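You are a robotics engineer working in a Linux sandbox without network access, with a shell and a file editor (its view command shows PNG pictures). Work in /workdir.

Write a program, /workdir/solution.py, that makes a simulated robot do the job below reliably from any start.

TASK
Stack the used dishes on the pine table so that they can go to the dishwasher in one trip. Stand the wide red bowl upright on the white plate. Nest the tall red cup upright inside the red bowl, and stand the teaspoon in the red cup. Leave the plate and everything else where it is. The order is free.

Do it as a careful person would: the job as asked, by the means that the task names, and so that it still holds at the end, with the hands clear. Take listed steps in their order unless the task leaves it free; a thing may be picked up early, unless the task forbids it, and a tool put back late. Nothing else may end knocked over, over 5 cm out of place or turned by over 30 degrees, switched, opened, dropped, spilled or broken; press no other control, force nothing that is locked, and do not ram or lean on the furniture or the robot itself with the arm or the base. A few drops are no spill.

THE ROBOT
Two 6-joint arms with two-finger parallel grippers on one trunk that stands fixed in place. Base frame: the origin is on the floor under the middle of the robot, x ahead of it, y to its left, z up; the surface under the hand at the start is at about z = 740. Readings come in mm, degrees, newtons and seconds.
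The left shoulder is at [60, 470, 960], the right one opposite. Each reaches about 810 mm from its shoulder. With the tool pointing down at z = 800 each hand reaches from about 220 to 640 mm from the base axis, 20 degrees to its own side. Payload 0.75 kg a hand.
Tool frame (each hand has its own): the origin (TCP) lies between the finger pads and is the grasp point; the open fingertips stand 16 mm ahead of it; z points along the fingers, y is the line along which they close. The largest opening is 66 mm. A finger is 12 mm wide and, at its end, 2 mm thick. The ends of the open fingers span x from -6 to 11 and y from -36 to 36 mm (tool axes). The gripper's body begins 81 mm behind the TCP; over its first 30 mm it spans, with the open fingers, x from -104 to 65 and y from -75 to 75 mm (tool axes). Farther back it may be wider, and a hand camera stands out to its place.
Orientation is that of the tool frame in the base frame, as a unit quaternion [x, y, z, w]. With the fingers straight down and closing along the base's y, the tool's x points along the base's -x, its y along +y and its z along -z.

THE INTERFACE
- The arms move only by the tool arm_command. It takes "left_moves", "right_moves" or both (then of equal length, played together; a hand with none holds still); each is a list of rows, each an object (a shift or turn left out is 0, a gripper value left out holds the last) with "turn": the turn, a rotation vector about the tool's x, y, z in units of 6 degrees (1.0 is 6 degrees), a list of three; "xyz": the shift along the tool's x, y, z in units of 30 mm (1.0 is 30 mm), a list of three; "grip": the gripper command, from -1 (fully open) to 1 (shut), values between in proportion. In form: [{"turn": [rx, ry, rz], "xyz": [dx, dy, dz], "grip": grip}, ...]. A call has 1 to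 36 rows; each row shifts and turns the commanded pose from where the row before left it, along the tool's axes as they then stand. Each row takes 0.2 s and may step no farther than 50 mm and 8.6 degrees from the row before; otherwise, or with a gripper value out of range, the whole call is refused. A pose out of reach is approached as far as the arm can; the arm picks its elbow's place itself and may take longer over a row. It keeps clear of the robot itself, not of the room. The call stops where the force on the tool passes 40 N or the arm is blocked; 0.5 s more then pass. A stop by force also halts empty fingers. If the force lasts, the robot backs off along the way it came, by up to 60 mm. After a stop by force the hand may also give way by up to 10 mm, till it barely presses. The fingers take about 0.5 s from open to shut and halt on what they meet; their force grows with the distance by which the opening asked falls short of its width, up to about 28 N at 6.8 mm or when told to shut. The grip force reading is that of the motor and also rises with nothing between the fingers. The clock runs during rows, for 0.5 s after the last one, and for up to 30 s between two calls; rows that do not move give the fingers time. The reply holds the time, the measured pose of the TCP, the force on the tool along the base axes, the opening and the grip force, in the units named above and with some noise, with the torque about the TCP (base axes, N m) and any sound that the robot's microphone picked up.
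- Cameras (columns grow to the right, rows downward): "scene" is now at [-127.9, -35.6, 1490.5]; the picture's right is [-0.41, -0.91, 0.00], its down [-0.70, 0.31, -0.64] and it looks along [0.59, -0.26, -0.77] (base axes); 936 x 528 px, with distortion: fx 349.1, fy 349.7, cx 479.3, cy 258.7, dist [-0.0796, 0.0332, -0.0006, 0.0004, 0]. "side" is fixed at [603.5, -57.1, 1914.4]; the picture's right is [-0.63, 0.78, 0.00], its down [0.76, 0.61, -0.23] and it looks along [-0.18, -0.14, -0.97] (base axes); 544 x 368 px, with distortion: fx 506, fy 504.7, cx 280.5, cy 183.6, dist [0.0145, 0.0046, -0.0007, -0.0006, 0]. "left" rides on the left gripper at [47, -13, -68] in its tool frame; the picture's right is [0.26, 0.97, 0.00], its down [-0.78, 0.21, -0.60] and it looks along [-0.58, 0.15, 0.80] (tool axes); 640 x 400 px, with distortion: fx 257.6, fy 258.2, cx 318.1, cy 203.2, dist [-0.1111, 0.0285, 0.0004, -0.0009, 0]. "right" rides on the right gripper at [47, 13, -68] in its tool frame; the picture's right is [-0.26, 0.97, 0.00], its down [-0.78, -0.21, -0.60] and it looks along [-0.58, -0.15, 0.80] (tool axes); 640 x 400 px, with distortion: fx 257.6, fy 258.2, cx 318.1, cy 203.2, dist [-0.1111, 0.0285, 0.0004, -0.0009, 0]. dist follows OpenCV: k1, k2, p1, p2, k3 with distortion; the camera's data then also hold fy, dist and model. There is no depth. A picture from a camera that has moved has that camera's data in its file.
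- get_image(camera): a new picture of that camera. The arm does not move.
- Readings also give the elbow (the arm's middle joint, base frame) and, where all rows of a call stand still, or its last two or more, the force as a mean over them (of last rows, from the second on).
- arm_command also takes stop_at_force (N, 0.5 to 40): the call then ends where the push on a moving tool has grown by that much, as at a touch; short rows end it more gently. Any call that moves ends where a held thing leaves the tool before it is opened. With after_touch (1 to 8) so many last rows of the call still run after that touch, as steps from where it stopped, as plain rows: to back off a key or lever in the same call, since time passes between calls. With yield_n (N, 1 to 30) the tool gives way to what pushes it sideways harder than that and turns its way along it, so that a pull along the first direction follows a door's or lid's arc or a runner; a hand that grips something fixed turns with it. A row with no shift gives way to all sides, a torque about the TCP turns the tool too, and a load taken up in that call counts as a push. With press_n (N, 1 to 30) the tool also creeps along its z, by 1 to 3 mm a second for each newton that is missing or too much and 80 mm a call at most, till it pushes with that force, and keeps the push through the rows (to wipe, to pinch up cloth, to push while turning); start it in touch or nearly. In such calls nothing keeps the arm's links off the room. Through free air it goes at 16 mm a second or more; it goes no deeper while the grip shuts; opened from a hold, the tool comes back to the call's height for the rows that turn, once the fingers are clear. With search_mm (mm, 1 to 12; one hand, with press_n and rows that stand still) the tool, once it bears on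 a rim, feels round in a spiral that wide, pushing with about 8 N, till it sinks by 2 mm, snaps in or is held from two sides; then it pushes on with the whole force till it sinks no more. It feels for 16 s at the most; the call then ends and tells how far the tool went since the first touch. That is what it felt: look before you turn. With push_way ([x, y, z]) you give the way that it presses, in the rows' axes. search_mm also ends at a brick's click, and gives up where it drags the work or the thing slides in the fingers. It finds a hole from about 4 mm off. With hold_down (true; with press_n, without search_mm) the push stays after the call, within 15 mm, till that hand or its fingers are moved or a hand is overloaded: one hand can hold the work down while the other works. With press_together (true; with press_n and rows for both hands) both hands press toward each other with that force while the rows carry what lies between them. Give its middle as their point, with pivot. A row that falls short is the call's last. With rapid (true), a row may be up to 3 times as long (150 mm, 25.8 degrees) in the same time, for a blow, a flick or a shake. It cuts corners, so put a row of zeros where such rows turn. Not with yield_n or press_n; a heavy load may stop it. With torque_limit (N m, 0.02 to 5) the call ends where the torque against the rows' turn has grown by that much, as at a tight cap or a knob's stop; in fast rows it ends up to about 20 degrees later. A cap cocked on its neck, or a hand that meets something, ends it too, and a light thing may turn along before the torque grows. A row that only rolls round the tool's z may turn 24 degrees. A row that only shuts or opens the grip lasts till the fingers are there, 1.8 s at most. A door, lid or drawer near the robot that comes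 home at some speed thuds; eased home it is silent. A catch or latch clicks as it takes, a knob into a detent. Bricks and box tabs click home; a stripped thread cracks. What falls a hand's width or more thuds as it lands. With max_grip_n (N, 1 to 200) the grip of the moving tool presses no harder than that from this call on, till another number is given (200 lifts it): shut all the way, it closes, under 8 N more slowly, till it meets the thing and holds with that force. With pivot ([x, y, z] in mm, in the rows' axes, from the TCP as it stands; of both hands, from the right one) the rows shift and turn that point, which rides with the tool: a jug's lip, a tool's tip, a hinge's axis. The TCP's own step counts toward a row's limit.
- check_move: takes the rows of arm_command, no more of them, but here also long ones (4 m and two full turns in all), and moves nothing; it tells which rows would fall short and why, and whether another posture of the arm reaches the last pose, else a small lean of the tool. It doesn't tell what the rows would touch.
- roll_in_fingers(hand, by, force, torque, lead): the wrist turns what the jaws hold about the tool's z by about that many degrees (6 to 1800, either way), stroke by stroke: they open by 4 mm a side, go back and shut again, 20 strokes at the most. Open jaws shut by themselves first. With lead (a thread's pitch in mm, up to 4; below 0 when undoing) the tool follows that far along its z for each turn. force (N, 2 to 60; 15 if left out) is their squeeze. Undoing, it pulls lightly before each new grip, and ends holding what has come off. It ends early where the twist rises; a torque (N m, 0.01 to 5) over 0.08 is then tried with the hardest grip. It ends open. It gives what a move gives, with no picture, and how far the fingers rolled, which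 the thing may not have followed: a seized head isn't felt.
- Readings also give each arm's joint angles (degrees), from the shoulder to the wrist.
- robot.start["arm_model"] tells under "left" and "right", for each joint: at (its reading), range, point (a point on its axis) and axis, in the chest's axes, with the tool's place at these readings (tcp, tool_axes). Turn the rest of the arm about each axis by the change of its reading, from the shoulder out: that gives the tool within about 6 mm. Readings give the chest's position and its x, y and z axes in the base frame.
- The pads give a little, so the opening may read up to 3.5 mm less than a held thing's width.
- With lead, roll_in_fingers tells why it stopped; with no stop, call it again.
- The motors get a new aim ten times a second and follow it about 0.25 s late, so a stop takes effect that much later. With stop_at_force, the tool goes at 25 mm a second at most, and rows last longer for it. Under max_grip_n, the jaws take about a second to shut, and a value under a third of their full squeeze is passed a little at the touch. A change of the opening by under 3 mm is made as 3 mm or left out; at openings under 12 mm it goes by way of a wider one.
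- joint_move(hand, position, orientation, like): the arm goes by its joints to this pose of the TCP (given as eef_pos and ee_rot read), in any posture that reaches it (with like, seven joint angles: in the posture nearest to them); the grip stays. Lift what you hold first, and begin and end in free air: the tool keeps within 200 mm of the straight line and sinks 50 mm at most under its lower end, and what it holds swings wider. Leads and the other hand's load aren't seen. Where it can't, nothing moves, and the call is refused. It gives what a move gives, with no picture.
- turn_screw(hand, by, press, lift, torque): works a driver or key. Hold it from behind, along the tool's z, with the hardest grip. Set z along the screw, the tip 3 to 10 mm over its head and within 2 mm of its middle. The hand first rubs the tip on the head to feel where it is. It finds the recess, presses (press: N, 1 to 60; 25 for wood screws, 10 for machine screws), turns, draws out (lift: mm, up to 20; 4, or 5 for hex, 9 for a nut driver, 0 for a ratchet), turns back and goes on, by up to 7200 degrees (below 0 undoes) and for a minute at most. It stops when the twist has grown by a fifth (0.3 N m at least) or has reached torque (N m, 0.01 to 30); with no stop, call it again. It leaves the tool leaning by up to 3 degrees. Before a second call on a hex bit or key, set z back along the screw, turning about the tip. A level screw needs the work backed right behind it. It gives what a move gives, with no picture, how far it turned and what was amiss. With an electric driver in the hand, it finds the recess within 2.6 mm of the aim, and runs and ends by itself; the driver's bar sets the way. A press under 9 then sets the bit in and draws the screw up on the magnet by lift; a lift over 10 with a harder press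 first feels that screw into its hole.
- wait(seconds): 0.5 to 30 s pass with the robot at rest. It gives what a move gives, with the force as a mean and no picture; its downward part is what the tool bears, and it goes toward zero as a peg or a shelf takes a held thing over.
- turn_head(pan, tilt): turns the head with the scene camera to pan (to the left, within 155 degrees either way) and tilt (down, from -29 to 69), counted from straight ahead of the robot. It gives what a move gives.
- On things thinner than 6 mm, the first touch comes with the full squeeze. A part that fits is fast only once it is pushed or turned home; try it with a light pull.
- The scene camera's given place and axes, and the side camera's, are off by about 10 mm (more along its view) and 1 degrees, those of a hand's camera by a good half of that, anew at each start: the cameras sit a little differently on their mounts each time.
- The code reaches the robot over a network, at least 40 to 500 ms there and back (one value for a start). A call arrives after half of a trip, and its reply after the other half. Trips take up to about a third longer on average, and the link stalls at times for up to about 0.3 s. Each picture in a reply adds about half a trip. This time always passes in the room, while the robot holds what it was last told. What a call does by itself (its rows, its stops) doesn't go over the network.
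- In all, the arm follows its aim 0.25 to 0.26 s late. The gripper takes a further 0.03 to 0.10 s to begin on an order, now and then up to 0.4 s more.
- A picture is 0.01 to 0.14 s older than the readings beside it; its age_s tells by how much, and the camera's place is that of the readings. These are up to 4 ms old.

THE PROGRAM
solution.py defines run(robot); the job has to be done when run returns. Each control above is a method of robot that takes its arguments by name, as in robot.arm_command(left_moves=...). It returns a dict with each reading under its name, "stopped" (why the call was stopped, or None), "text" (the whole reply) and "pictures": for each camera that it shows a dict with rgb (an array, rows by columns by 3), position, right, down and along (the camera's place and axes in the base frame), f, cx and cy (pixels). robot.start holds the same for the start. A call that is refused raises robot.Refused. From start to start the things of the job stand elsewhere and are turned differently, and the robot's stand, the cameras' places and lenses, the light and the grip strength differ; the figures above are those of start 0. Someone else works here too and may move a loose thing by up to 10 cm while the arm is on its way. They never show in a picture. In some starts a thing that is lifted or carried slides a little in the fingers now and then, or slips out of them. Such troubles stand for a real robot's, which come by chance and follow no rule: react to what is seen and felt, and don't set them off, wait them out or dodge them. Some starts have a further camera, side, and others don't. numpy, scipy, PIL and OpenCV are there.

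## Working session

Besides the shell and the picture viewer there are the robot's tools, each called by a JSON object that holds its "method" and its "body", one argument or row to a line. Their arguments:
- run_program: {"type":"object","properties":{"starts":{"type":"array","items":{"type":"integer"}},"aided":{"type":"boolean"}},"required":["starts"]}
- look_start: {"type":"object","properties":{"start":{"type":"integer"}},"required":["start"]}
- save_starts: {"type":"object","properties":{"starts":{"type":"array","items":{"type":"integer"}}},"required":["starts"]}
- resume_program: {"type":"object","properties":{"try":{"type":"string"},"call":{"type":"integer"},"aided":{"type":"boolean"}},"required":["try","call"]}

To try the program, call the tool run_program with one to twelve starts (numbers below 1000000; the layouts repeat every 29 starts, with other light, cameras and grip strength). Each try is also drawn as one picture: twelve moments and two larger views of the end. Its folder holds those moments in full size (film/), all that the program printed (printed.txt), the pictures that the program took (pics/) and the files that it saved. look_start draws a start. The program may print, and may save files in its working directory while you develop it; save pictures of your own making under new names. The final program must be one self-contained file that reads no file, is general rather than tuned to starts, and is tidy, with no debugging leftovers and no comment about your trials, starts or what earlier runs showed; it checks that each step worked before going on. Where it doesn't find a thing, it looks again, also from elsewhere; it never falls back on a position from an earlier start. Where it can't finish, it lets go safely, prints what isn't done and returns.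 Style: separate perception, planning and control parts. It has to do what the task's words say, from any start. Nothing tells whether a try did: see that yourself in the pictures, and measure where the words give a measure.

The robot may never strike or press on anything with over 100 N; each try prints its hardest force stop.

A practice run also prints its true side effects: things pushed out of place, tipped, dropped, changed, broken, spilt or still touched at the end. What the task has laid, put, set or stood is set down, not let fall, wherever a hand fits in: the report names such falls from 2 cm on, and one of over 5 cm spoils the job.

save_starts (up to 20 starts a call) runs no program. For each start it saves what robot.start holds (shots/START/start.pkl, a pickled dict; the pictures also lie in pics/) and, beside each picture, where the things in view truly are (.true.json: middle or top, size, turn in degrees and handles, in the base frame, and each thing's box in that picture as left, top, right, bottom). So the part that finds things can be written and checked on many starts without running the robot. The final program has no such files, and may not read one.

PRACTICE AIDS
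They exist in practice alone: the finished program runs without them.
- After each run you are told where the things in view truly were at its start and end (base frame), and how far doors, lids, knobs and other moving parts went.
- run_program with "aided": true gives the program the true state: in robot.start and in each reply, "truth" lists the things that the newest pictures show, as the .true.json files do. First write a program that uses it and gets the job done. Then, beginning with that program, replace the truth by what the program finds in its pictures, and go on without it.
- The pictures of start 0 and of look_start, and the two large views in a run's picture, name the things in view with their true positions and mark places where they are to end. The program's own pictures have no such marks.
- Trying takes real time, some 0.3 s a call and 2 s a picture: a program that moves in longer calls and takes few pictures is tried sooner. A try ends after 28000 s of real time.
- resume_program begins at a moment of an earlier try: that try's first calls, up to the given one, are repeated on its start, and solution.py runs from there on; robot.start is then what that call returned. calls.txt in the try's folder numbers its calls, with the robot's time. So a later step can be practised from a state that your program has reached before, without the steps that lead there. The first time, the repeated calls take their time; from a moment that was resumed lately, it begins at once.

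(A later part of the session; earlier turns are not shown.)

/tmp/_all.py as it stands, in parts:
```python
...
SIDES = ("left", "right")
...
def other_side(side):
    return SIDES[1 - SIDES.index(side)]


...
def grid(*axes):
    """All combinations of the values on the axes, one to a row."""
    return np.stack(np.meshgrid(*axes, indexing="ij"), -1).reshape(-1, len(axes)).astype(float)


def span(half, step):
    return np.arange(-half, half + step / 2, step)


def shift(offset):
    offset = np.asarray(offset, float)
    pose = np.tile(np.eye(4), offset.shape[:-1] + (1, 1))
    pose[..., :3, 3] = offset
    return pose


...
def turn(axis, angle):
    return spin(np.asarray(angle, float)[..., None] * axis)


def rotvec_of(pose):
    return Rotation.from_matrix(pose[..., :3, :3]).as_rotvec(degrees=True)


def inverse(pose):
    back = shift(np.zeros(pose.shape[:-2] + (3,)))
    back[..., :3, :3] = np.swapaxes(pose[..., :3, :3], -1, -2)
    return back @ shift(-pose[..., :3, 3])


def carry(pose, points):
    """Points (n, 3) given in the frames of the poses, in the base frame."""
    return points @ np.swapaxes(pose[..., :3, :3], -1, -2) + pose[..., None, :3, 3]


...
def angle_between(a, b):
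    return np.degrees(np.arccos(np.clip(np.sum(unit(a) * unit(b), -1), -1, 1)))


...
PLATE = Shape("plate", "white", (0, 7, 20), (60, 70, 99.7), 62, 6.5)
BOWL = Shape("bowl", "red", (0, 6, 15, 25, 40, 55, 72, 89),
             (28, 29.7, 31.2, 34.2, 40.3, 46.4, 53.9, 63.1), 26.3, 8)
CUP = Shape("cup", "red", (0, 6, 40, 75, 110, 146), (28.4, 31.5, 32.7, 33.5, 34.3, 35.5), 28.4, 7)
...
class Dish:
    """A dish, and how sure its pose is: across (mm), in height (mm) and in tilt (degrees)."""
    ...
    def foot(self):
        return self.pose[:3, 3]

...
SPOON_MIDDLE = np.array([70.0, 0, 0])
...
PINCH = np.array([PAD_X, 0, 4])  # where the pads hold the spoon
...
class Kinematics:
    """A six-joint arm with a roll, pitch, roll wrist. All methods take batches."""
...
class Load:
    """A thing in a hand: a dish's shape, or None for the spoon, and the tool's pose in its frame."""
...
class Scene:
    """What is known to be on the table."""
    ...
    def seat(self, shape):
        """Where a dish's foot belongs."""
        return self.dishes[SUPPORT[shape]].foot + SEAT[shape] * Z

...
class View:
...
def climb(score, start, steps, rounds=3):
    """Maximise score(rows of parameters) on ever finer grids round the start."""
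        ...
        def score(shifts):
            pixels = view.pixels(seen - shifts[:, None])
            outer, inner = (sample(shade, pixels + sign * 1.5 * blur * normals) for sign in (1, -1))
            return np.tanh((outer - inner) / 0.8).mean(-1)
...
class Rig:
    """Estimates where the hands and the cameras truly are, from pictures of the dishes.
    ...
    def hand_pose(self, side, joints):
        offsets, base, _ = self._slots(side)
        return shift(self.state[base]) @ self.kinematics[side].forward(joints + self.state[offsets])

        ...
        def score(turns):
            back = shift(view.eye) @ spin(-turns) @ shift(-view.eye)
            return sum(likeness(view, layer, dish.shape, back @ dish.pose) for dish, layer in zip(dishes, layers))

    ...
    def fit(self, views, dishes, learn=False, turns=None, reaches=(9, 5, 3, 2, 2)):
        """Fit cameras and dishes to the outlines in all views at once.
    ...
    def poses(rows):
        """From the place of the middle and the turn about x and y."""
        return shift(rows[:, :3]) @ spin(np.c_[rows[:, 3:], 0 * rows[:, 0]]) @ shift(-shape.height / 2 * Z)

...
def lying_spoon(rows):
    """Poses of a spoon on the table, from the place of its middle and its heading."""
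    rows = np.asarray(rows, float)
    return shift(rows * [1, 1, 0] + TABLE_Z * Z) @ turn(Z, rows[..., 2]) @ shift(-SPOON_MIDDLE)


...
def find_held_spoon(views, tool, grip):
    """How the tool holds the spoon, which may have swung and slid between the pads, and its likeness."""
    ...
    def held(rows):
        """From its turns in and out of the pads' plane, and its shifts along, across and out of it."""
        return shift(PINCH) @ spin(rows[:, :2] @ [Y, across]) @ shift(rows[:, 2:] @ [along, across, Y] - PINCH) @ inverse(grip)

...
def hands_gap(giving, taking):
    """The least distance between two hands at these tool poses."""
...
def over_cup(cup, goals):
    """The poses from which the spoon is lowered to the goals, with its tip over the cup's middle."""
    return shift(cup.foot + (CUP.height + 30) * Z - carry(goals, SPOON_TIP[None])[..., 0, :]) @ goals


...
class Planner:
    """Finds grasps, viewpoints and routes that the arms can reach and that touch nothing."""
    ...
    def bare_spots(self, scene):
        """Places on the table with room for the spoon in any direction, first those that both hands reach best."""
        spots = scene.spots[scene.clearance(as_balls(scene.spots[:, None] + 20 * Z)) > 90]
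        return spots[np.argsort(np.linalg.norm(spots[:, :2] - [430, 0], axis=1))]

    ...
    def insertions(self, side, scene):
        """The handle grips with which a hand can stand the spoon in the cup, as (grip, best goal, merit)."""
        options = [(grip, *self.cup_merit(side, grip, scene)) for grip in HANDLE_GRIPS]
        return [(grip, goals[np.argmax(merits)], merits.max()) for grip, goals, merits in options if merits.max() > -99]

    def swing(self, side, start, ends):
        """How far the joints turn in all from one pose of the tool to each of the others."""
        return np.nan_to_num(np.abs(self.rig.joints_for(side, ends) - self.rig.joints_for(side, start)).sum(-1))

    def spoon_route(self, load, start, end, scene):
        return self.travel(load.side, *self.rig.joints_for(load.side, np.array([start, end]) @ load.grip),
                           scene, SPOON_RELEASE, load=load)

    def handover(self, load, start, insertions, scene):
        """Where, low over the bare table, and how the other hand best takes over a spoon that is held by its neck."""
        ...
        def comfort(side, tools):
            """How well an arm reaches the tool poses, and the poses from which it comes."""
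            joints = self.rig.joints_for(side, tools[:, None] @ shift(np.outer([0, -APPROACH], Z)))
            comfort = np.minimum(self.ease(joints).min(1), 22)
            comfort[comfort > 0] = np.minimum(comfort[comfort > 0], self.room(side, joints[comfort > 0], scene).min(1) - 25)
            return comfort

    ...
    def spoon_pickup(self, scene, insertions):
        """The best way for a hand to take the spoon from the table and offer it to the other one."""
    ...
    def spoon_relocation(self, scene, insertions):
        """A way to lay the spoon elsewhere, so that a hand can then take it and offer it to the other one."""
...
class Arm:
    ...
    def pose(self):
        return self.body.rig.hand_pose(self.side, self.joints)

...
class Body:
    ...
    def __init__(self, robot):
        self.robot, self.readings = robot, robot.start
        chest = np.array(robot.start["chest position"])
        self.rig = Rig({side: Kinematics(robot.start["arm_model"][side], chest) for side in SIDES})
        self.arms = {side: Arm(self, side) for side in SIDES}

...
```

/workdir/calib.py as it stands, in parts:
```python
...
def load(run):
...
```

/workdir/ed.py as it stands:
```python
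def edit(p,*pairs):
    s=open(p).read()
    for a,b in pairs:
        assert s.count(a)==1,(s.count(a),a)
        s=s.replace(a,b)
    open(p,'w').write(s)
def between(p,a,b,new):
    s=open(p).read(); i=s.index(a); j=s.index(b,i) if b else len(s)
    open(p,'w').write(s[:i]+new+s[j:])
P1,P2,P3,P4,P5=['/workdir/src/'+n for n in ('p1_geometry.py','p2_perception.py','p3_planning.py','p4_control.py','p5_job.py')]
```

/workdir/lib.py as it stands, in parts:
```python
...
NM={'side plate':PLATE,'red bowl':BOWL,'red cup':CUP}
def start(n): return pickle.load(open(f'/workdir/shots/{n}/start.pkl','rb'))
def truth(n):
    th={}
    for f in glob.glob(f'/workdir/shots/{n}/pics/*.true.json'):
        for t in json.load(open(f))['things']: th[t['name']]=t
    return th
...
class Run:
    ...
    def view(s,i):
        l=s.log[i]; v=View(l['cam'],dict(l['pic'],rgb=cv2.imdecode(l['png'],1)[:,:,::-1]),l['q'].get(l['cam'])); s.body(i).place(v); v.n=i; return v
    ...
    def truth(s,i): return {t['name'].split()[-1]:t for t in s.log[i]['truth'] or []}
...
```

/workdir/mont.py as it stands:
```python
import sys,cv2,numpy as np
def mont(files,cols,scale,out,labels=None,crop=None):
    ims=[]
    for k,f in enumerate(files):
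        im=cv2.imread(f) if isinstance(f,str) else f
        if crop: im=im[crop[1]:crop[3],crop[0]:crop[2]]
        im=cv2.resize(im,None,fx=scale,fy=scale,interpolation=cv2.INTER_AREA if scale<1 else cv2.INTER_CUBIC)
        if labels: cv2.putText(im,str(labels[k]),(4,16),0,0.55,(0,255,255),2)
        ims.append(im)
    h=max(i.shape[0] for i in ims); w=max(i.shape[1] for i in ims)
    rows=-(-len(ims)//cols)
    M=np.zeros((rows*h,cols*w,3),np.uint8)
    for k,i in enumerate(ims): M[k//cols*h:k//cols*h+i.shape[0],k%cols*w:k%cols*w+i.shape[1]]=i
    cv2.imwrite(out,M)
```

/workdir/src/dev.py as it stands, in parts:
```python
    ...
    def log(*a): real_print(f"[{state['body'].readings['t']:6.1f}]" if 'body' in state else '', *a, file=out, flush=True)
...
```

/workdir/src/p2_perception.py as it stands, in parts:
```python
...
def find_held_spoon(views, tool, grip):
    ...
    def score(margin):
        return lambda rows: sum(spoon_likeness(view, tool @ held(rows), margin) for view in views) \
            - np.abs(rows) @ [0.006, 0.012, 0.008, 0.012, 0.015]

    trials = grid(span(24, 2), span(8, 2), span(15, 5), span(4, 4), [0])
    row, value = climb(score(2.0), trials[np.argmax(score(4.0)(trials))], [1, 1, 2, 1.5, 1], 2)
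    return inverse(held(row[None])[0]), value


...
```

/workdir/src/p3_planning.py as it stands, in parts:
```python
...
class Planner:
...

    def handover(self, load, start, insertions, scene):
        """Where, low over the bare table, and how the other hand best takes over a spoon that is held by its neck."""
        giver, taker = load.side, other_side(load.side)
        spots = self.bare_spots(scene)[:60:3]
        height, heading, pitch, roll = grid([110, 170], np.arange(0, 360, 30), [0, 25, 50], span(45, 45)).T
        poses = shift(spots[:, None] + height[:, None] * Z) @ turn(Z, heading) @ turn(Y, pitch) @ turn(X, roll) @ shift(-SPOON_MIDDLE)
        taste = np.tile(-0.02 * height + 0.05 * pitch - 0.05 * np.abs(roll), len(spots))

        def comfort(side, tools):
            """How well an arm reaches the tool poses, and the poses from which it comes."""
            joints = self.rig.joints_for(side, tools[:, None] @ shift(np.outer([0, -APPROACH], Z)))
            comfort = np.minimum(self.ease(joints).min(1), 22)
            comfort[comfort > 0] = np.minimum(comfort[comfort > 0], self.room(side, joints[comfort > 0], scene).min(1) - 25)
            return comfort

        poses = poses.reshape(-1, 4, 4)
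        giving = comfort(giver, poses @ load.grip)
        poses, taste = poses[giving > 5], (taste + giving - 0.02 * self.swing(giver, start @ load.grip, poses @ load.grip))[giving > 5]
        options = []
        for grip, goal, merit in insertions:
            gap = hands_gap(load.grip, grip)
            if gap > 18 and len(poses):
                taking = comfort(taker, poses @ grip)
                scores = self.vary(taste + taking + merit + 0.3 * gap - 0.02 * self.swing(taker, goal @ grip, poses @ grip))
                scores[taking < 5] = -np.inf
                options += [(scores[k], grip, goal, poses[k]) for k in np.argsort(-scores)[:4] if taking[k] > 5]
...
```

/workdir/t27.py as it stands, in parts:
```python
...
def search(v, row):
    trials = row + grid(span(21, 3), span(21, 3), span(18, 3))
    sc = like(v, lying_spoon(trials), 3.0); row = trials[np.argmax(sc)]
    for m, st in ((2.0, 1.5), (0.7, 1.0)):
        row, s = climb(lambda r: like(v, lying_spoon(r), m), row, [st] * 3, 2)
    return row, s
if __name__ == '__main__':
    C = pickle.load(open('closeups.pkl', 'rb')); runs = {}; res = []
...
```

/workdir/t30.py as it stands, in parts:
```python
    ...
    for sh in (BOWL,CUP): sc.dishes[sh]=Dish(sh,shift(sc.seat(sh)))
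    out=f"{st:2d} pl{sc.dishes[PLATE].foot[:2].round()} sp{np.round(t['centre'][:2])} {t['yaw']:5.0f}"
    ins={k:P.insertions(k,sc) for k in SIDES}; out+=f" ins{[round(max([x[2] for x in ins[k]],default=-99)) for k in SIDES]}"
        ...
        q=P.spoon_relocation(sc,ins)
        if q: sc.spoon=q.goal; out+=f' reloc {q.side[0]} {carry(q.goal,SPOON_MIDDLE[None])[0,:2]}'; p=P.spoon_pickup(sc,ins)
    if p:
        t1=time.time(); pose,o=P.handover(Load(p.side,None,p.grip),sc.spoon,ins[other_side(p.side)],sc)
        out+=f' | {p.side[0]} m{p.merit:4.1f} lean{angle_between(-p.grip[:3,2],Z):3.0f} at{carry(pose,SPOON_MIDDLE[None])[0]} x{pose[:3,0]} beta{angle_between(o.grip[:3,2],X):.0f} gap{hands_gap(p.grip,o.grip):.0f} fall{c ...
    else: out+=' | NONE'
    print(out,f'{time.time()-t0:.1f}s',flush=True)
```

```bash
cd /workdir && cp -r src src_bak_032 && python3 - <<'E'
from ed import *
edit(P2,("""            - np.abs(rows) @ [0.006, 0.012, 0.008, 0.012, 0.015]

    trials = grid(span(24, 2), span(8, 2), span(15, 5), span(4, 4), [0])
    row, value = climb(score(2.0), trials[np.argmax(score(4.0)(trials))], [1, 1, 2, 1.5, 1], 2)
    return inverse(held(row[None])[0]), value
""","""            - np.abs(rows) @ [0.005, 0.015, 0.008, 0.006, 0.015]

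    trials = grid(span(24, 3), span(6, 3), span(15, 5), span(12, 3), [0])
    fits = [climb(score(1.5), row, [1, 1, 2, 1.5, 1], 2) for row in trials[np.argsort(-score(3.0)(trials))[:3]]]
    row, value = max(fits, key=lambda fit: fit[1])
    return inverse(held(row[None])[0]), value
"""))
E
cat > t43.py <<'E'
from lib import *
import re
for d in sorted(glob.glob('runs/028_*') + glob.glob('runs/032_*'))[int(sys.argv[1])::2]:
    r = Run(os.path.basename(d)); off = np.zeros(3)
    for line in open(d + '/out.txt'):
        m = re.search(r"   (spoon|held) (\[.*?\]) (\S+) .*err\[(.*?)\]", line)
        if not m: continue
        idx = [int(x[1:]) for x in eval(m.group(2))]; err = np.array(m.group(4).split(), float)
        if m.group(1) == 'spoon':
            if len(idx) == 3 and np.abs(err).max() < 12: off = err
            continue
        views = [r.view(i) for i in idx]; l = r.log[idx[0]]; t = r.truth(idx[0]).get('teaspoon')
        t0 = time.time(); g, v = find_held_spoon(views, l['tool'], l['grip'])
        c = carry(l['tool'] @ inverse(g), np.array([[70, 0, 7.]]))[0]
        e = c - t['centre'] - off
        print(os.path.basename(d), idx, f'hold {carry(l["grip"], PINCH[None])[0,0]:.0f} w {l["w"]} old {m.group(3)} {np.linalg.norm(err - off):4.1f} new {v:.2f} {np.linalg.norm(e):4.1f}', e, f'{time.time() - t0:.1f}s', flush=True)
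E
(python3 t43.py 0 > /tmp/a0.txt & python3 t43.py 1 > /tmp/a1.txt; wait); cat /tmp/a0.txt /tmp/a1.txt | cut -c1-170
```

```text
028_start100 [75, 76, 77] hold 76 w {'left': 3.9, 'right': 40.0} old 1.20  1.5 new 1.18  1.5 [-0.5  1.4 -0.3] 0.5s
028_start100 [78, 79, 80] hold 22 w {'left': 39.8, 'right': 1.7} old 1.65  2.8 new 1.65  2.6 [-0.   2.4 -0.9] 0.5s
028_start100 [81, 82] hold 23 w {'left': 39.8, 'right': 1.7} old 0.56  2.4 new 0.51  2.6 [ 0.8  2.4 -0.7] 0.3s
028_start100 [84, 85] hold 23 w {'left': 39.8, 'right': 1.4} old 0.69  3.1 new 0.61  4.3 [3.1 2.9 0.2] 0.3s
028_start104 [54, 55, 56] hold 76 w {'left': 4.4, 'right': 39.6} old 0.83  2.8 new 0.81  2.7 [-2.6  0.4  0.6] 0.5s
028_start104 [57, 58, 59] hold 22 w {'left': 40.4, 'right': 1.6} old 1.05  4.1 new 1.03  3.9 [-0.5 -1.1  3.7] 0.5s
028_start104 [60, 61] hold 27 w {'left': 40.4, 'right': 1.6} old 0.53  2.7 new 0.47  4.2 [ 4.1 -0.5  0.6] 0.3s
028_start107 [50, 51, 52] hold 76 w {'left': 4.6, 'right': 39.7} old 0.80  1.0 new 0.78  3.8 [-2.7  1.9  1.8] 0.5s
028_start107 [53, 54, 55] hold 21 w {'left': 39.5, 'right': 1.5} old 0.91  2.7 new 0.89  2.7 [-0.5  2.6  0.4] 0.5s
028_start107 [56, 57] hold 19 w {'left': 39.5, 'right': 1.1} old 0.57  8.2 new 0.53  8.3 [1.8 1.8 7.9] 0.3s
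028_start13 [61, 62, 63] hold 76 w {'left': 0.0, 'right': 65.9} old 0.73  4.1 new 0.70  4.9 [-1.1  2.3 -4.2] 0.4s
028_start13 [64, 65, 66] hold 76 w {'left': 0.0, 'right': 40.0} old 0.58  6.2 new 0.53  4.0 [-1.9  3.5 -0.7] 0.4s
028_start13 [67, 68, 69] hold 76 w {'left': 0.0, 'right': 40.0} old 0.58  2.3 new 0.54  5.6 [-5.4 -1.3  0.3] 0.4s
028_start13 [67, 68, 69] hold 76 w {'left': 0.0, 'right': 40.0} old 0.50  6.0 new 0.54  5.6 [-5.4 -1.3  0.3] 0.4s
028_start13 [70, 71, 72] hold 20 w {'left': 40.0, 'right': 1.3} old 0.93  2.2 new 0.91  2.8 [ 1.3  2.4 -0.3] 0.4s
028_start13 [73, 74, 75] hold 20 w {'left': 40.0, 'right': 0.0} old 0.93  6.2 new 0.89  5.8 [ 4.2  4.  -0.1] 0.5s
028_start13 [76, 77] hold 20 w {'left': 40.0, 'right': 0.0} old 0.57  5.9 new 0.54  5.9 [ 4.7  2.7 -2.3] 0.3s
028_start13 [79, 80, 81] hold 20 w {'left': 40.0, 'right': 0.0} old 0.77  6.2 new 0.72  7.3 [ 5.4  4.7 -1. ] 0.5s
028_start13 [82, 83] hold 20 w {'left': 40.0, 'right': 0.0} old 0.53  5.8 new 0.49  5.3 [ 3.6  3.8 -1. ] 0.3s
028_start13 [85, 86, 87] hold 20 w {'left': 40.0, 'right': 0.0} old 0.77  6.5 new 0.77  6.4 [ 4.5  4.3 -1.5] 0.5s
028_start13 [88, 89, 90] hold 20 w {'left': 40.0, 'right': 0.0} old 0.21  9.9 new 0.20  9.8 [ 9.1 -1.7  3.4] 0.5s
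028_start13 [100, 101, 102] hold 76 w {'left': 40.0, 'right': 4.5} old 0.92  2.3 new 0.91  3.2 [0.2 2.8 1.5] 0.5s
028_start13 [103, 104, 105] hold 20 w {'left': 1.6, 'right': 39.7} old 0.78  2.9 new 0.79  2.5 [ 0.3  2.4 -0. ] 0.5s
028_start13 [106, 108] hold 20 w {'left': 1.6, 'right': 39.7} old 0.32  3.5 new 0.33  2.7 [ 0.   1.4 -2.3] 0.3s
028_start13 [109, 111] hold 20 w {'left': 1.6, 'right': 39.7} old 0.41  2.1 new 0.39  2.6 [0.9 2.4 0.1] 0.3s
028_start61 [50, 51, 52] hold 76 w {'left': 4.8, 'right': 40.0} old 1.00  2.0 new 0.98  1.2 [-0.4  0.5  1.1] 0.5s
028_start61 [53, 54, 55] hold 23 w {'left': 39.7, 'right': 1.6} old 1.16  1.7 new 1.12  2.3 [ 0.1 -1.7  1.5] 0.5s
028_start61 [56, 57] hold 23 w {'left': 39.7, 'right': 1.3} old 0.44  3.1 new 0.43  3.2 [ 2.1  0.8 -2.3] 0.3s
028_start71 [56, 57, 58] hold 76 w {'left': 3.1, 'right': 39.9} old 0.59  9.3 new 0.66  7.5 [-6.5  3.2  2.1] 0.5s
028_start71 [56, 57, 58] hold 76 w {'left': 3.1, 'right': 39.9} old 0.63  4.6 new 0.66  7.5 [-6.5  3.2  2.1] 0.5s
032_start114 [50, 51, 52] hold 64 w {'left': 5.5, 'right': 39.8} old 0.93  2.2 new 0.92  2.2 [ 0.  -0.6  2.1] 0.5s
032_start114 [53, 54, 55] hold 22 w {'left': 40.6, 'right': 1.6} old 0.99  1.0 new 0.95  1.6 [ 0.4 -0.9  1.2] 0.5s
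032_start114 [56, 57] hold 21 w {'left': 40.6, 'right': 1.6} old 0.40  7.0 new 0.40  3.2 [1.4 0.8 2.8] 0.3s
032_start117 [50, 51, 52] hold 64 w {'left': 5.5, 'right': 39.6} old 0.73  1.8 new 0.74  1.6 [ 0.9 -1.1  0.7] 0.5s
032_start117 [53, 54, 55] hold 20 w {'left': 39.4, 'right': 1.2} old 0.87  2.3 new 0.87  1.3 [-0.3 -0.4 -1.3] 0.5s
032_start117 [56, 57] hold 19 w {'left': 39.4, 'right': 1.1} old 0.39  2.0 new 0.40  2.9 [ 1.8  0.  -2.2] 0.3s
032_start117 [59, 60] hold 19 w {'left': 39.4, 'right': 1.2} old 0.46  0.8 new 0.45  5.4 [-0.1 -2.7 -4.7] 0.3s
032_start119 [55, 56, 57] hold 64 w {'left': 5.2, 'right': 39.5} old 0.75  7.8 new 0.78  4.2 [1.6 2.1 3.3] 0.5s
032_start119 [63, 64, 65] hold 64 w {'left': 1.8, 'right': 39.5} old 0.50  3.4 new 0.48  6.4 [-3.  -3.1  4.7] 0.5s
032_start119 [96, 97, 98] hold 64 w {'left': 0.0, 'right': 65.8} old 0.39 25.5 new 0.41 33.5 [-11.9 -13.5  28.3] 0.5s
032_start121 [50, 51, 52] hold 64 w {'left': 5.5, 'right': 40.0} old 0.89  0.8 new 0.88  3.9 [-2.  -1.7  3. ] 0.5s
032_start121 [53, 54, 55] hold 21 w {'left': 40.5, 'right': 1.4} old 1.08  0.4 new 1.05  1.2 [-0.4  0.6 -1. ] 0.4s
032_start121 [56, 57] hold 22 w {'left': 40.5, 'right': 1.4} old 0.54  0.9 new 0.52  1.5 [1.2 1.  0.3] 0.3s
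032_start123 [50, 51, 52] hold 64 w {'left': 5.0, 'right': 39.9} old 0.87  4.5 new 0.83  4.6 [-2.5 -3.6  1.5] 0.4s
032_start123 [53, 54, 55] hold 22 w {'left': 40.1, 'right': 1.9} old 1.03  1.7 new 1.04  2.7 [-0.8 -1.7  2. ] 0.4s
032_start123 [56, 57] hold 17 w {'left': 40.1, 'right': 1.9} old 0.46  2.6 new 0.45  5.3 [1.3 0.9 5.1] 0.3s
032_start125 [55, 56, 57] hold 64 w {'left': 5.1, 'right': 39.8} old 0.69  2.5 new 0.69  3.0 [-0.4 -2.4  1.6] 0.4s
032_start125 [58, 59, 60] hold 21 w {'left': 40.0, 'right': 1.5} old 0.81  5.2 new 0.80  5.2 [-0.6 -3.1  4.1] 0.4s
032_start125 [61, 62] hold 24 w {'left': 40.0, 'right': 1.5} old 0.41  6.7 new 0.40  6.3 [ 1.2 -2.7  5.5] 0.2s
032_start125 [64, 65] hold 24 w {'left': 40.0, 'right': 1.5} old 0.43  6.7 new 0.42  6.9 [ 1.2 -3.   6.1] 0.3s
028_start102 [53, 54, 55] hold 76 w {'left': 5.1, 'right': 39.7} old 0.95  5.8 new 0.93  5.8 [-1.6 -2.4  5. ] 0.5s
028_start102 [56, 57, 58] hold 21 w {'left': 40.0, 'right': 1.6} old 1.39  6.4 new 1.29  5.1 [-0.9 -3.   4.1] 0.5s
028_start102 [59, 60] hold 22 w {'left': 40.0, 'right': 1.6} old 0.55  5.3 new 0.47  3.7 [ 2.7 -1.7  2. ] 0.3s
028_start105 [55, 56, 57] hold 76 w {'left': 4.7, 'right': 39.9} old 1.01  5.1 new 1.03  5.1 [-3.2 -2.   3.4] 0.5s
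028_start105 [58, 59, 60] hold 21 w {'left': 39.7, 'right': 1.4} old 1.16  3.4 new 1.20  3.3 [-2.2 -2.4  0.8] 0.5s
028_start105 [61, 62] hold 19 w {'left': 39.7, 'right': 1.4} old 0.57  3.2 new 0.55  3.0 [-2.9 -0.2 -0.8] 0.3s
028_start105 [64, 65] hold 19 w {'left': 39.7, 'right': 1.4} old 0.52  3.1 new 0.52  2.4 [-1.8 -0.3  1.5] 0.3s
028_start109 [54, 55, 56] hold 76 w {'left': 4.6, 'right': 39.9} old 0.85  2.5 new 0.81  3.3 [-0.5 -2.2  2.5] 0.5s
028_start109 [57, 58, 59] hold 20 w {'left': 39.9, 'right': 1.5} old 0.97  0.8 new 0.97  1.2 [-0.  -0.1  1.2] 0.5s
028_start109 [60, 61] hold 21 w {'left': 39.9, 'right': 1.5} old 0.52  1.5 new 0.50  1.0 [ 0.4 -0.2  0.9] 0.3s
028_start109 [63, 64] hold 21 w {'left': 39.9, 'right': 1.5} old 0.41  1.5 new 0.41  1.2 [-0.1  0.9 -0.7] 0.3s
028_start26 [53, 54, 55] hold 76 w {'left': 1.9, 'right': 40.0} old 0.70  9.7 new 0.75  5.8 [ 2.7 -3.2  4. ] 0.5s
028_start26 [53, 54, 55] hold 76 w {'left': 1.9, 'right': 40.0} old 0.73  3.1 new 0.75  5.8 [ 2.7 -3.2  4. ] 0.4s
028_start26 [56, 57, 58] hold 22 w {'left': 40.3, 'right': 1.9} old 0.97  4.4 new 0.96  4.0 [-0.9  2.   3.4] 0.4s
028_start26 [59, 60] hold 14 w {'left': 40.3, 'right': 1.9} old 0.59  2.3 new 0.56  1.1 [ 0.6 -0.8  0.3] 0.3s
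028_start26 [62, 63] hold 14 w {'left': 40.3, 'right': 1.9} old 0.69  1.8 new 0.67  1.2 [ 0.9 -0.8  0.2] 0.3s
028_start7 [50, 51, 52] hold 76 w {'left': 4.6, 'right': 39.8} old 0.93  4.1 new 0.88  4.1 [-2.6 -1.3  2.9] 0.5s
028_start7 [53, 54, 55] hold 22 w {'left': 39.6, 'right': 1.6} old 0.95  3.0 new 0.92  3.0 [-2.3 -0.2  1.9] 0.5s
028_start7 [56, 57] hold 19 w {'left': 39.6, 'right': 1.6} old 0.47  6.9 new 0.48  6.7 [-0.9  1.9  6.3] 0.3s
028_start74 [50, 51, 52] hold 76 w {'left': 4.9, 'right': 40.0} old 0.92  3.0 new 0.92  5.7 [1.6 1.2 5.4] 0.5s
028_start74 [53, 54, 55] hold 19 w {'left': 39.8, 'right': 1.9} old 1.05  3.7 new 1.04  5.0 [1.5 2.1 4.3] 0.5s
028_start74 [56, 57] hold 20 w {'left': 39.8, 'right': 2.0} old 0.50  2.7 new 0.48  3.7 [1.2 3.1 1.5] 0.4s
032_start115 [50, 51, 52] hold 64 w {'left': 5.3, 'right': 40.0} old 0.84  4.7 new 0.82  4.7 [-2.8 -2.7  2.7] 0.5s
032_start115 [53, 54, 55] hold 21 w {'left': 40.3, 'right': 1.6} old 1.06  1.6 new 1.04  2.5 [-0.9 -1.9  1.3] 0.5s
032_start115 [56, 57] hold 18 w {'left': 40.3, 'right': 1.6} old 0.39  1.7 new 0.37  1.2 [0.4 0.9 0.5] 0.3s
032_start118 [57, 58, 59] hold 64 w {'left': 5.2, 'right': 40.0} old 0.82  3.0 new 0.82  3.0 [ 0.5 -2.   2.2] 0.5s
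032_start118 [60, 61, 62] hold 22 w {'left': 40.3, 'right': 1.3} old 0.99  4.5 new 0.99  3.5 [-0.4 -2.7  2.2] 0.5s
032_start118 [63, 64] hold 22 w {'left': 40.3, 'right': 1.3} old 0.35  3.1 new 0.33  2.6 [ 0.7 -2.5  0.5] 0.3s
032_start120 [50, 51, 52] hold 64 w {'left': 5.2, 'right': 39.7} old 1.04  0.6 new 1.01  1.1 [0.1 1.  0.5] 0.5s
032_start120 [53, 54, 55] hold 21 w {'left': 40.3, 'right': 1.4} old 0.95  0.7 new 0.94  0.7 [ 0.6 -0.3 -0.3] 0.5s
032_start120 [56, 57] hold 21 w {'left': 40.3, 'right': 1.4} old 0.63  2.4 new 0.55  2.9 [2.4 1.7 0.1] 0.3s
032_start122 [58, 59, 60] hold 64 w {'left': 5.3, 'right': 40.0} old 0.47 13.6 new 0.51  3.7 [ 2.1 -3.   0.2] 0.5s
032_start122 [66, 67, 68] hold 64 w {'left': 5.6, 'right': 40.0} old 0.75  3.8 new 0.71  5.7 [-3.3 -3.8  2.7] 0.5s
032_start122 [69, 70, 71] hold 23 w {'left': 39.5, 'right': 1.7} old 0.73  3.9 new 0.75  3.9 [-2.4 -2.8  1.4] 0.5s
032_start122 [72, 73] hold 21 w {'left': 39.5, 'right': 1.7} old 0.35  6.2 new 0.36  4.4 [ 2.5 -1.8  3.2] 0.3s
032_start124 [50, 51, 52] hold 64 w {'left': 5.6, 'right': 40.0} old 0.91  1.5 new 0.91  2.9 [ 0.5 -2.2  1.7] 0.5s
032_start124 [53, 54, 55] hold 21 w {'left': 39.6, 'right': 1.8} old 0.86  2.2 new 0.84  2.4 [ 1.3 -1.8  0.7] 0.5s
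032_start124 [56, 57] hold 21 w {'left': 39.6, 'right': 1.8} old 0.30  1.9 new 0.28  3.1 [ 2.  -0.3  2.3] 0.3s
032_start126 [50, 51, 52] hold 64 w {'left': 5.5, 'right': 40.1} old 0.85  3.4 new 0.88  2.9 [-0.3  0.3  2.9] 0.5s
032_start126 [53, 54, 55] hold 21 w {'left': 39.6, 'right': 1.7} old 0.69  1.8 new 0.64  1.7 [ 0.5 -1.   1.3] 0.5s
032_start126 [56, 57] hold 19 w {'left': 39.6, 'right': 1.7} old 0.49  1.9 new 0.47  2.1 [-2.1  0.2  0.3] 0.3s
032_start126 [59, 60] hold 19 w {'left': 39.6, 'right': 1.7} old 0.44  1.0 new 0.44  1.6 [-1.2  0.7  0.8] 0.3s
```

```bash
cd /workdir && cat > t44.py <<'E'
from lib import *
def scene_of(st):
    s=start(st); tr=truth(st)
    rig=Rig({k:Kinematics(s['arm_model'][k],np.array(s['chest position'])) for k in SIDES}); P=Planner(rig)
    t=tr['teaspoon']
    pts=[]
    for n,o in tr.items():
        if n not in NM and n!='teaspoon' and 'size' in o and max(o['size'])<400 and o['centre'][2]>740:
            h=np.array(o['size'])/2; g=grid(span(h[0],10),span(h[1],10),span(h[2],10))
            pts.append(carry(shift(o['centre'])@turn(Z,o.get('yaw') or 0),g))
    sc=Scene({sh:Dish(sh,shift([*tr[n]['centre'][:2],740])) for n,sh in NM.items()},lying_spoon([*t['centre'][:2],t['yaw']]),cKDTree(np.concatenate(pts)) if pts else None,grid(np.arange(290,650,40),np.arange(-360,260,40),[740]))
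    for sh in (BOWL,CUP): sc.dishes[sh]=Dish(sh,shift(sc.seat(sh)))
    return P,sc,t
def route_txt(P,load,a,b,sc):
    path=P.spoon_route(load,a,b,sc); poses=P.rig.hand_pose(load.side,path)@inverse(load.grip)
    mid=carry(poses,SPOON_MIDDLE[None])[:,0]; d=np.linalg.norm((mid-sc.dishes[PLATE].foot)[:,:2],axis=1)
    tools=poses@load.grip; sh=np.linalg.norm(np.diff(tools[:,:3,3],axis=0),axis=1); tu=np.linalg.norm(rotvec_of(inverse(tools[:-1])@tools[1:]),axis=1)
    return f"len{np.linalg.norm(np.diff(mid,axis=0),axis=1).sum():4.0f} T{np.maximum(sh,5*tu).sum()/100:4.1f}s plate{d[0]-100:4.0f}/{d.min()-100:4.0f}/{d[-1]-100:4.0f} hi{mid[:,2].max()-740:4.0f}"
if __name__=='__main__':
  for st in range(int(sys.argv[1]),29,2):
    P,sc,t=scene_of(st); t0=time.time()
    out=f"{st:2d} pl{sc.dishes[PLATE].foot[:2].round()} sp{np.round(t['centre'][:2])} {t['yaw']:5.0f}"
    ins={k:P.insertions(k,sc) for k in SIDES}
    p=P.spoon_pickup(sc,ins)
    if not p:
        q=P.spoon_relocation(sc,ins)
        if q: out+=f' reloc {q.side[0]} '+route_txt(P,Load(q.side,None,q.grip),sc.spoon,shift(45*Z)@q.goal,sc); sc.spoon=q.goal; p=P.spoon_pickup(sc,ins)
    if p:
        t1=time.time(); L=Load(p.side,None,p.grip); pose,o=P.handover(L,sc.spoon,ins[other_side(p.side)],sc)
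        out+=f' | {p.side[0]} m{p.merit:4.1f} at{carry(pose,SPOON_MIDDLE[None])[0].round()} pitch{angle_between(pose[:3,0],Z)-90:3.0f} gap{hands_gap(p.grip,o.grip):.0f} '+route_txt(P,L,sc.spoon,pose,sc)+' > '+route_txt(P,Load(o.side,None,o.grip),pose,over_cup(sc.dishes[CUP],o.goal),sc)[:15]+f' {time.time()-t1:.1f}s'
    else: out+=' | NONE'
    print(out,f'{time.time()-t0:.1f}s',flush=True)
E
python3 -c "
from lib import *
for n,t in truth(3).items(): print(n,{k:v for k,v in t.items() if k not in('box',)})"
(python3 t44.py 0 > /tmp/a0.txt & python3 t44.py 1 > /tmp/a1.txt; wait); sort -n /tmp/a0.txt /tmp/a1.txt | tee /tmp/old44.txt | cut -c1-230
```

```text
red bowl {'name': 'red bowl', 'centre': [587.0, 52.0, 785.0], 'size': [128.0, 125.0, 89.0], 'yaw': 122.0, 'tilt': 0, 'foot_top_z': [740.0, 829.0]}
side plate {'name': 'side plate', 'centre': [287.0, 4.0, 750.0], 'size': [200.0, 197.0, 20.0], 'yaw': -162.0, 'tilt': 0, 'foot_top_z': [740.0, 760.0]}
red cup {'name': 'red cup', 'centre': [497.0, -200.0, 813.0], 'size': [72.0, 71.0, 146.0], 'yaw': 109.0, 'tilt': 0, 'foot_top_z': [740.0, 886.0]}
teaspoon {'name': 'teaspoon', 'centre': [319.0, 227.0, 747.0], 'size': [140.0, 29.0, 14.0], 'yaw': -10.0, 'tilt': 0, 'foot_top_z': [740.0, 754.0], 'handles': [[300.0, 230.0, 747.0]]}
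 0 pl[ 333. -312.] sp[269. -46.]  -169 | l m66.4 at[330. -80. 910.] pitch 25 gap27 len 447 T 6.3s plate 174/ 132/ 132 hi 270 > len 366 T 4.8s  0.2s 1.3s
 1 pl[328.  75.] sp[297. 295.]    36 | l m63.4 at[490. -40. 910.] pitch 50 gap29 len 687 T 7.8s plate 122/ -19/  99 hi 235 > len 352 T 3.9s  0.2s 1.1s
 2 pl[ 320. -115.] sp[277.  72.]    88 | l m65.9 at[330.  80. 850.] pitch 50 gap29 len 231 T 4.0s plate  92/  92/  95 hi 146 > len 392 T 3.9s  0.2s 1.8s
 3 pl[287.   4.] sp[319. 227.]   -10 | l m73.2 at[450. 120. 910.] pitch 50 gap29 len 339 T 6.2s plate 125/  73/ 100 hi 170 > len 338 T 3.6s  0.2s 1.2s
 4 pl[ 331. -159.] sp[325. 164.]   133 | l m74.7 at[450.   0. 850.] pitch 50 gap27 len 334 T 4.3s plate 223/  98/  99 hi 125 > len 414 T 5.3s  0.2s 1.2s
 5 pl[ 317. -145.] sp[484. 187.]    12 | l m76.3 at[410. 120. 850.] pitch 50 gap27 len 272 T 4.5s plate 272/ 181/ 181 hi 150 > len 471 T 4.4s  0.2s 1.3s
 6 pl[ 288. -202.] sp[276. 181.]  -159 | l m73.8 at[290.  80. 910.] pitch 25 gap27 len 453 T 6.6s plate 283/ 182/ 182 hi 250 > len 415 T 4.9s  0.2s 1.1s
 7 pl[ 330. -145.] sp[320. 210.]   -62 | l m74.8 at[330.  80. 850.] pitch 50 gap28 len 356 T 7.8s plate 255/ 125/ 125 hi 160 > len 443 T 4.3s  0.2s 1.2s
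 8 pl[361. -16.] sp[349. 278.]    18 | l m72.4 at[290. 160. 850.] pitch 50 gap29 len 290 T 4.9s plate 194/  90/  90 hi 145 > len 400 T 5.4s  0.2s 1.2s
 9 pl[ 323. -171.] sp[310.  73.]  -143 | l m73.3 at[450.   0. 850.] pitch 50 gap27 len 296 T12.3s plate 144/  91/ 113 hi 110 > len 426 T 5.3s  0.2s 1.3s
10 pl[292. -60.] sp[376. 142.]    -9 | l m75.4 at[370. 120. 910.] pitch 50 gap27 len 283 T 5.3s plate 119/  96/  96 hi 218 > len 337 T 3.4s  0.2s 1.2s
11 pl[287.   3.] sp[377. 226.]  -179 | l m71.6 at[450. 120. 910.] pitch 50 gap27 len 307 T 6.0s plate 140/  94/ 101 hi 170 > len 339 T 3.6s  0.2s 1.2s
12 pl[ 324. -283.] sp[484.  59.]   106 | l m71.6 at[410.   0. 910.] pitch 25 gap31 len 287 T 2.9s plate 278/ 196/ 196 hi 180 > len 430 T 5.6s  0.2s 1.2s
13 pl[473.   6.] sp[588. 218.]   -54 | l m58.1 at[ 330. -120.  910.] pitch 50 gap22 len 705 T 8.4s plate 141/ -94/  91 hi 264 > len 369 T 4.1s  0.1s 1.0s
14 pl[321.  52.] sp[391. 343.]   -81 | l m67.1 at[490. -40. 910.] pitch 50 gap27 len 576 T 7.8s plate 199/  86/  92 hi 190 > len 353 T 4.0s  0.2s 1.1s
15 pl[ 335. -316.] sp[477.  43.]   148 | l m69.8 at[450.   0. 850.] pitch 25 gap31 len 257 T 4.7s plate 286/ 236/ 236 hi 150 > len 534 T 6.1s  0.2s 1.2s
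16 pl[390.  18.] sp[424. 257.]   -79 | l m60.9 at[330. 200. 910.] pitch 50 gap27 len 300 T 9.3s plate 141/  92/  92 hi 170 > len 367 T 5.2s  0.2s 1.1s
17 pl[ 324. -196.] sp[312.  53.]  -135 | l m73.4 at[330.  80. 850.] pitch 50 gap27 len 238 T10.9s plate 149/ 149/ 176 hi 150 > len 486 T 4.6s  0.2s 1.3s
18 pl[ 321. -305.] sp[363.  46.]    42 | l m75.9 at[410. -40. 850.] pitch 50 gap27 len 272 T 4.4s plate 254/ 177/ 180 hi 130 > len 457 T 5.3s  0.2s 1.3s
19 pl[ 326. -108.] sp[305. 106.]    33 | l m75.7 at[450.  40. 850.] pitch 50 gap27 len 294 T 4.6s plate 115/  66/  93 hi 121 > len 409 T 5.3s  0.2s 1.7s
20 pl[370.  48.] sp[294. 286.]   110 | l m60.4 at[ 330. -160.  910.] pitch 25 gap24 len 760 T 7.4s plate 150/ -91/ 112 hi 266 > len 388 T 5.1s  0.1s 1.1s
21 pl[308. -82.] sp[372. 199.]   109 | l m75.0 at[370. 120. 850.] pitch 50 gap27 len 247 T 4.6s plate 188/ 111/ 111 hi 130 > len 392 T 3.7s  0.2s 1.3s
22 pl[333. -64.] sp[337. 155.]   123 | l m73.0 at[330. 160. 910.] pitch 50 gap27 len 285 T 5.3s plate 119/ 119/ 124 hi 212 > len 362 T 3.5s  0.2s 1.2s
23 pl[328.  15.] sp[385. 245.]  -103 | l m61.5 at[530.   0. 910.] pitch 50 gap27 len 425 T 7.9s plate 137/  68/ 103 hi 170 > len 419 T 4.7s  0.1s 1.1s
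24 pl[ 330. -209.] sp[349.  47.]   -88 | l m74.1 at[450.   0. 850.] pitch 50 gap27 len 262 T 9.6s plate 157/ 122/ 141 hi 115 > len 431 T 5.2s  0.2s 1.3s
25 pl[ 312. -131.] sp[322.  79.]    89 | l m75.7 at[450.   0. 850.] pitch 50 gap27 len 287 T 3.6s plate 110/  62/  90 hi 126 > len 410 T 5.3s  0.2s 1.7s
26 pl[429. -20.] sp[670. 214.]    95 | l m27.0 at[370. 240. 910.] pitch 25 gap28 len 438 T 4.6s plate 236/ 158/ 167 hi 170 > len 441 T 5.7s  0.1s 1.1s
27 pl[ 309. -184.] sp[353.  57.]    59 | l m75.9 at[450.   0. 850.] pitch 50 gap27 len 263 T 3.9s plate 145/ 109/ 132 hi 126 > len 428 T 5.2s  0.2s 1.2s
28 pl[312.  38.] sp[272. 359.]   -88 | l m54.0 at[530. -40. 910.] pitch 50 gap28 len 635 T10.3s plate 223/  63/ 132 hi 170 > len 390 T 4.3s  0.1s 1.1s
```

```bash
cd /workdir && python3 - <<'E'
from ed import *
between(P3,"    def handover(self","        def comfort(side, tools):",'''    def exposure(self, start, spots, scene):
        """The cost of carrying the spoon to each spot: by the length of the way, and by how near it comes to the stack."""
        origin = carry(start, SPOON_MIDDLE[None])[0, :2]
        way = origin + np.linspace(0, 1, 9)[:, None, None] * (spots[:, :2] - origin)
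        nearest = np.linalg.norm(way - scene.dishes[PLATE].foot[:2], axis=-1).min(0)
        return 0.05 * np.linalg.norm(spots[:, :2] - origin, axis=1) + 0.2 * np.maximum(PLATE.rim + 120 - nearest, 0)

    def handover(self, load, start, insertions, scene):
        """Where, low over the bare table, and how the other hand best takes over a spoon that is held by its neck."""
        giver, taker = load.side, other_side(load.side)
        spots = self.bare_spots(scene)[::2]
        height, heading, pitch, roll = grid([45, 90, 140], np.arange(0, 360, 30), [0, 25, 50], span(45, 45)).T
        poses = shift(spots[:, None] + height[:, None] * Z) @ turn(Z, heading) @ shift(SPOON_MIDDLE[0] * np.sin(np.radians(pitch))[:, None] * Z) \\
            @ turn(Y, pitch) @ turn(X, roll) @ shift(-SPOON_MIDDLE)
        taste = (-0.06 * height - 0.05 * np.abs(roll) - self.exposure(start, spots, scene)[:, None]).ravel()

''')
edit(P3,("(taste + giving - 0.02 * self.swing(giver","(taste + giving - 0.05 * self.swing(giver"))
E
(python3 t44.py 0 > /tmp/a0.txt & python3 t44.py 1 > /tmp/a1.txt; wait); sort -n /tmp/a0.txt /tmp/a1.txt | cut -c1-230
```

```text
 0 pl[ 333. -312.] sp[269. -46.]  -169 | l m53.4 at[330. -80. 910.] pitch 25 gap27 len 446 T 6.3s plate 174/ 132/ 132 hi 270 > len 366 T 4.8s  0.3s 2.0s
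 1 pl[328.  75.] sp[297. 295.]    36 | l m18.9 at[530. 160. 934.] pitch 50 gap28 len 501 T 5.4s plate 122/  37/ 119 hi 225 > len 311 T 3.5s  0.2s 1.4s
 2 pl[ 320. -115.] sp[277.  72.]    88 | l m49.1 at[330.  80. 839.] pitch 50 gap29 len 223 T 4.0s plate  92/  92/  95 hi 134 > len 456 T 4.5s  0.3s 2.4s
 3 pl[287.   4.] sp[319. 227.]   -10 | l m52.9 at[330. 200. 884.] pitch 50 gap24 len 263 T 4.4s plate 125/ 101/ 101 hi 184 > len 342 T 5.6s  0.3s 1.7s
 4 pl[ 331. -159.] sp[325. 164.]   133 | l m61.6 at[330. 120. 839.] pitch 50 gap27 len 236 T 5.7s plate 223/ 179/ 179 hi 139 > len 512 T 4.9s  0.3s 1.5s
 5 pl[ 317. -145.] sp[484. 187.]    12 | l m62.4 at[450. 120. 884.] pitch 50 gap27 len 269 T 4.4s plate 272/ 197/ 197 hi 164 > len 406 T 3.8s  0.3s 1.9s
 6 pl[ 288. -202.] sp[276. 181.]  -159 | l m59.2 at[290.  80. 910.] pitch 25 gap27 len 452 T 6.6s plate 283/ 182/ 182 hi 250 > len 415 T 4.9s  0.3s 1.6s
 7 pl[ 330. -145.] sp[320. 210.]   -62 | l m60.7 at[330. 160. 884.] pitch 50 gap28 len 318 T 7.9s plate 255/ 205/ 205 hi 204 > len 423 T 4.0s  0.3s 1.8s
 8 pl[361. -16.] sp[349. 278.]    18 | l m48.1 at[410. 200. 910.] pitch 25 gap29 len 291 T 3.4s plate 194/ 121/ 121 hi 170 > len 415 T 6.3s  0.2s 1.2s
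 9 pl[ 323. -171.] sp[310.  73.]  -143 | l m58.7 at[370. 120. 839.] pitch 50 gap27 len 239 T11.0s plate 144/ 144/ 195 hi 119 > len 522 T 4.9s  0.3s 1.8s
10 pl[292. -60.] sp[376. 142.]    -9 | l m60.0 at[290. 160. 839.] pitch 50 gap27 len 287 T 6.1s plate 119/ 119/ 120 hi 159 > len 420 T 4.1s  0.2s 1.4s
11 pl[287.   3.] sp[377. 226.]  -179 | l m48.3 at[450. 160. 884.] pitch 50 gap27 len 269 T 6.1s plate 140/ 114/ 126 hi 152 > len 371 T 3.7s  0.2s 1.5s
12 pl[ 324. -283.] sp[484.  59.]   106 | l m60.2 at[490.  40. 910.] pitch 25 gap31 len 291 T 2.9s plate 278/ 263/ 263 hi 230 > len 470 T 5.5s  0.3s 1.8s
13 pl[473.   6.] sp[588. 218.]   -54 | l m25.2 at[410. 200. 839.] pitch 50 gap22 len 312 T 5.8s plate 141/  98/ 104 hi 119 > len 401 T 5.5s  0.2s 1.2s
14 pl[321.  52.] sp[391. 343.]   -81 | l m29.4 at[530.  80. 910.] pitch 25 gap27 len 439 T 7.2s plate 199/ 107/ 111 hi 170 > len 343 T 5.7s  0.2s 1.3s
15 pl[ 335. -316.] sp[477.  43.]   148 | l m55.7 at[450.   0. 860.] pitch 25 gap31 len 249 T 4.4s plate 286/ 236/ 236 hi 160 > len 529 T 6.1s  0.3s 1.9s
16 pl[390.  18.] sp[424. 257.]   -79 | l m43.7 at[290. 200. 884.] pitch 50 gap27 len 304 T 6.6s plate 141/ 108/ 108 hi 144 > len1383 T13.6s  0.2s 1.2s
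17 pl[ 324. -196.] sp[312.  53.]  -135 | l m61.2 at[330.  40. 910.] pitch 25 gap27 len 292 T 6.6s plate 149/ 135/ 136 hi 230 > len 376 T 4.9s  0.3s 1.7s
18 pl[ 321. -305.] sp[363.  46.]    42 | l m65.2 at[370.   0. 860.] pitch 25 gap27 len 242 T 3.8s plate 254/ 209/ 209 hi 160 > len 579 T 7.7s  0.4s 2.0s
19 pl[ 326. -108.] sp[305. 106.]    33 | l m65.7 at[290. 120. 839.] pitch 50 gap29 len 326 T 5.6s plate 115/ 115/ 131 hi 184 > len 429 T 4.1s  0.3s 2.3s
20 pl[370.  48.] sp[294. 286.]   110 | l m21.4 at[370. 240. 910.] pitch 25 gap27 len 297 T 5.1s plate 150/  92/  92 hi 190 > len1510 T14.5s  0.3s 1.3s
21 pl[308. -82.] sp[372. 199.]   109 | l m60.5 at[370. 120. 839.] pitch 50 gap27 len 240 T 4.6s plate 188/ 111/ 111 hi 134 > len 430 T 4.1s  0.3s 1.6s
22 pl[333. -64.] sp[337. 155.]   123 | l m52.3 at[450. 120. 934.] pitch 50 gap27 len 315 T 4.0s plate 119/ 100/ 118 hi 194 > len 346 T 3.5s  0.2s 1.3s
23 pl[328.  15.] sp[385. 245.]  -103 | l m41.9 at[370. 240. 910.] pitch 25 gap27 len 291 T 7.9s plate 137/ 129/ 129 hi 230 > len 375 T 5.8s  0.2s 1.3s
24 pl[ 330. -209.] sp[349.  47.]   -88 | l m62.7 at[330.  80. 839.] pitch 50 gap27 len 234 T 8.6s plate 157/ 157/ 189 hi 139 > len 531 T 5.0s  0.3s 1.6s
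25 pl[ 312. -131.] sp[322.  79.]    89 | l m60.6 at[370.  80. 839.] pitch 50 gap27 len 230 T 4.3s plate 110/ 110/ 119 hi 139 > len 447 T 4.3s  0.3s 2.4s
26 pl[429. -20.] sp[670. 214.]    95 | l m 5.7 at[290. 200. 884.] pitch 50 gap28 len 506 T 5.3s plate 236/ 128/ 160 hi 144 > len 397 T 4.9s  0.2s 1.1s
27 pl[ 309. -184.] sp[353.  57.]    59 | l m64.3 at[370.  80. 839.] pitch 50 gap29 len 229 T 3.8s plate 145/ 145/ 171 hi 139 > len 510 T 4.8s  0.3s 1.7s
28 pl[312.  38.] sp[272. 359.]   -88 | l m24.3 at[290. 240. 839.] pitch 50 gap26 len 343 T 8.0s plate 223/ 103/ 103 hi 160 > len 409 T 5.2s  0.2s 1.3s
```

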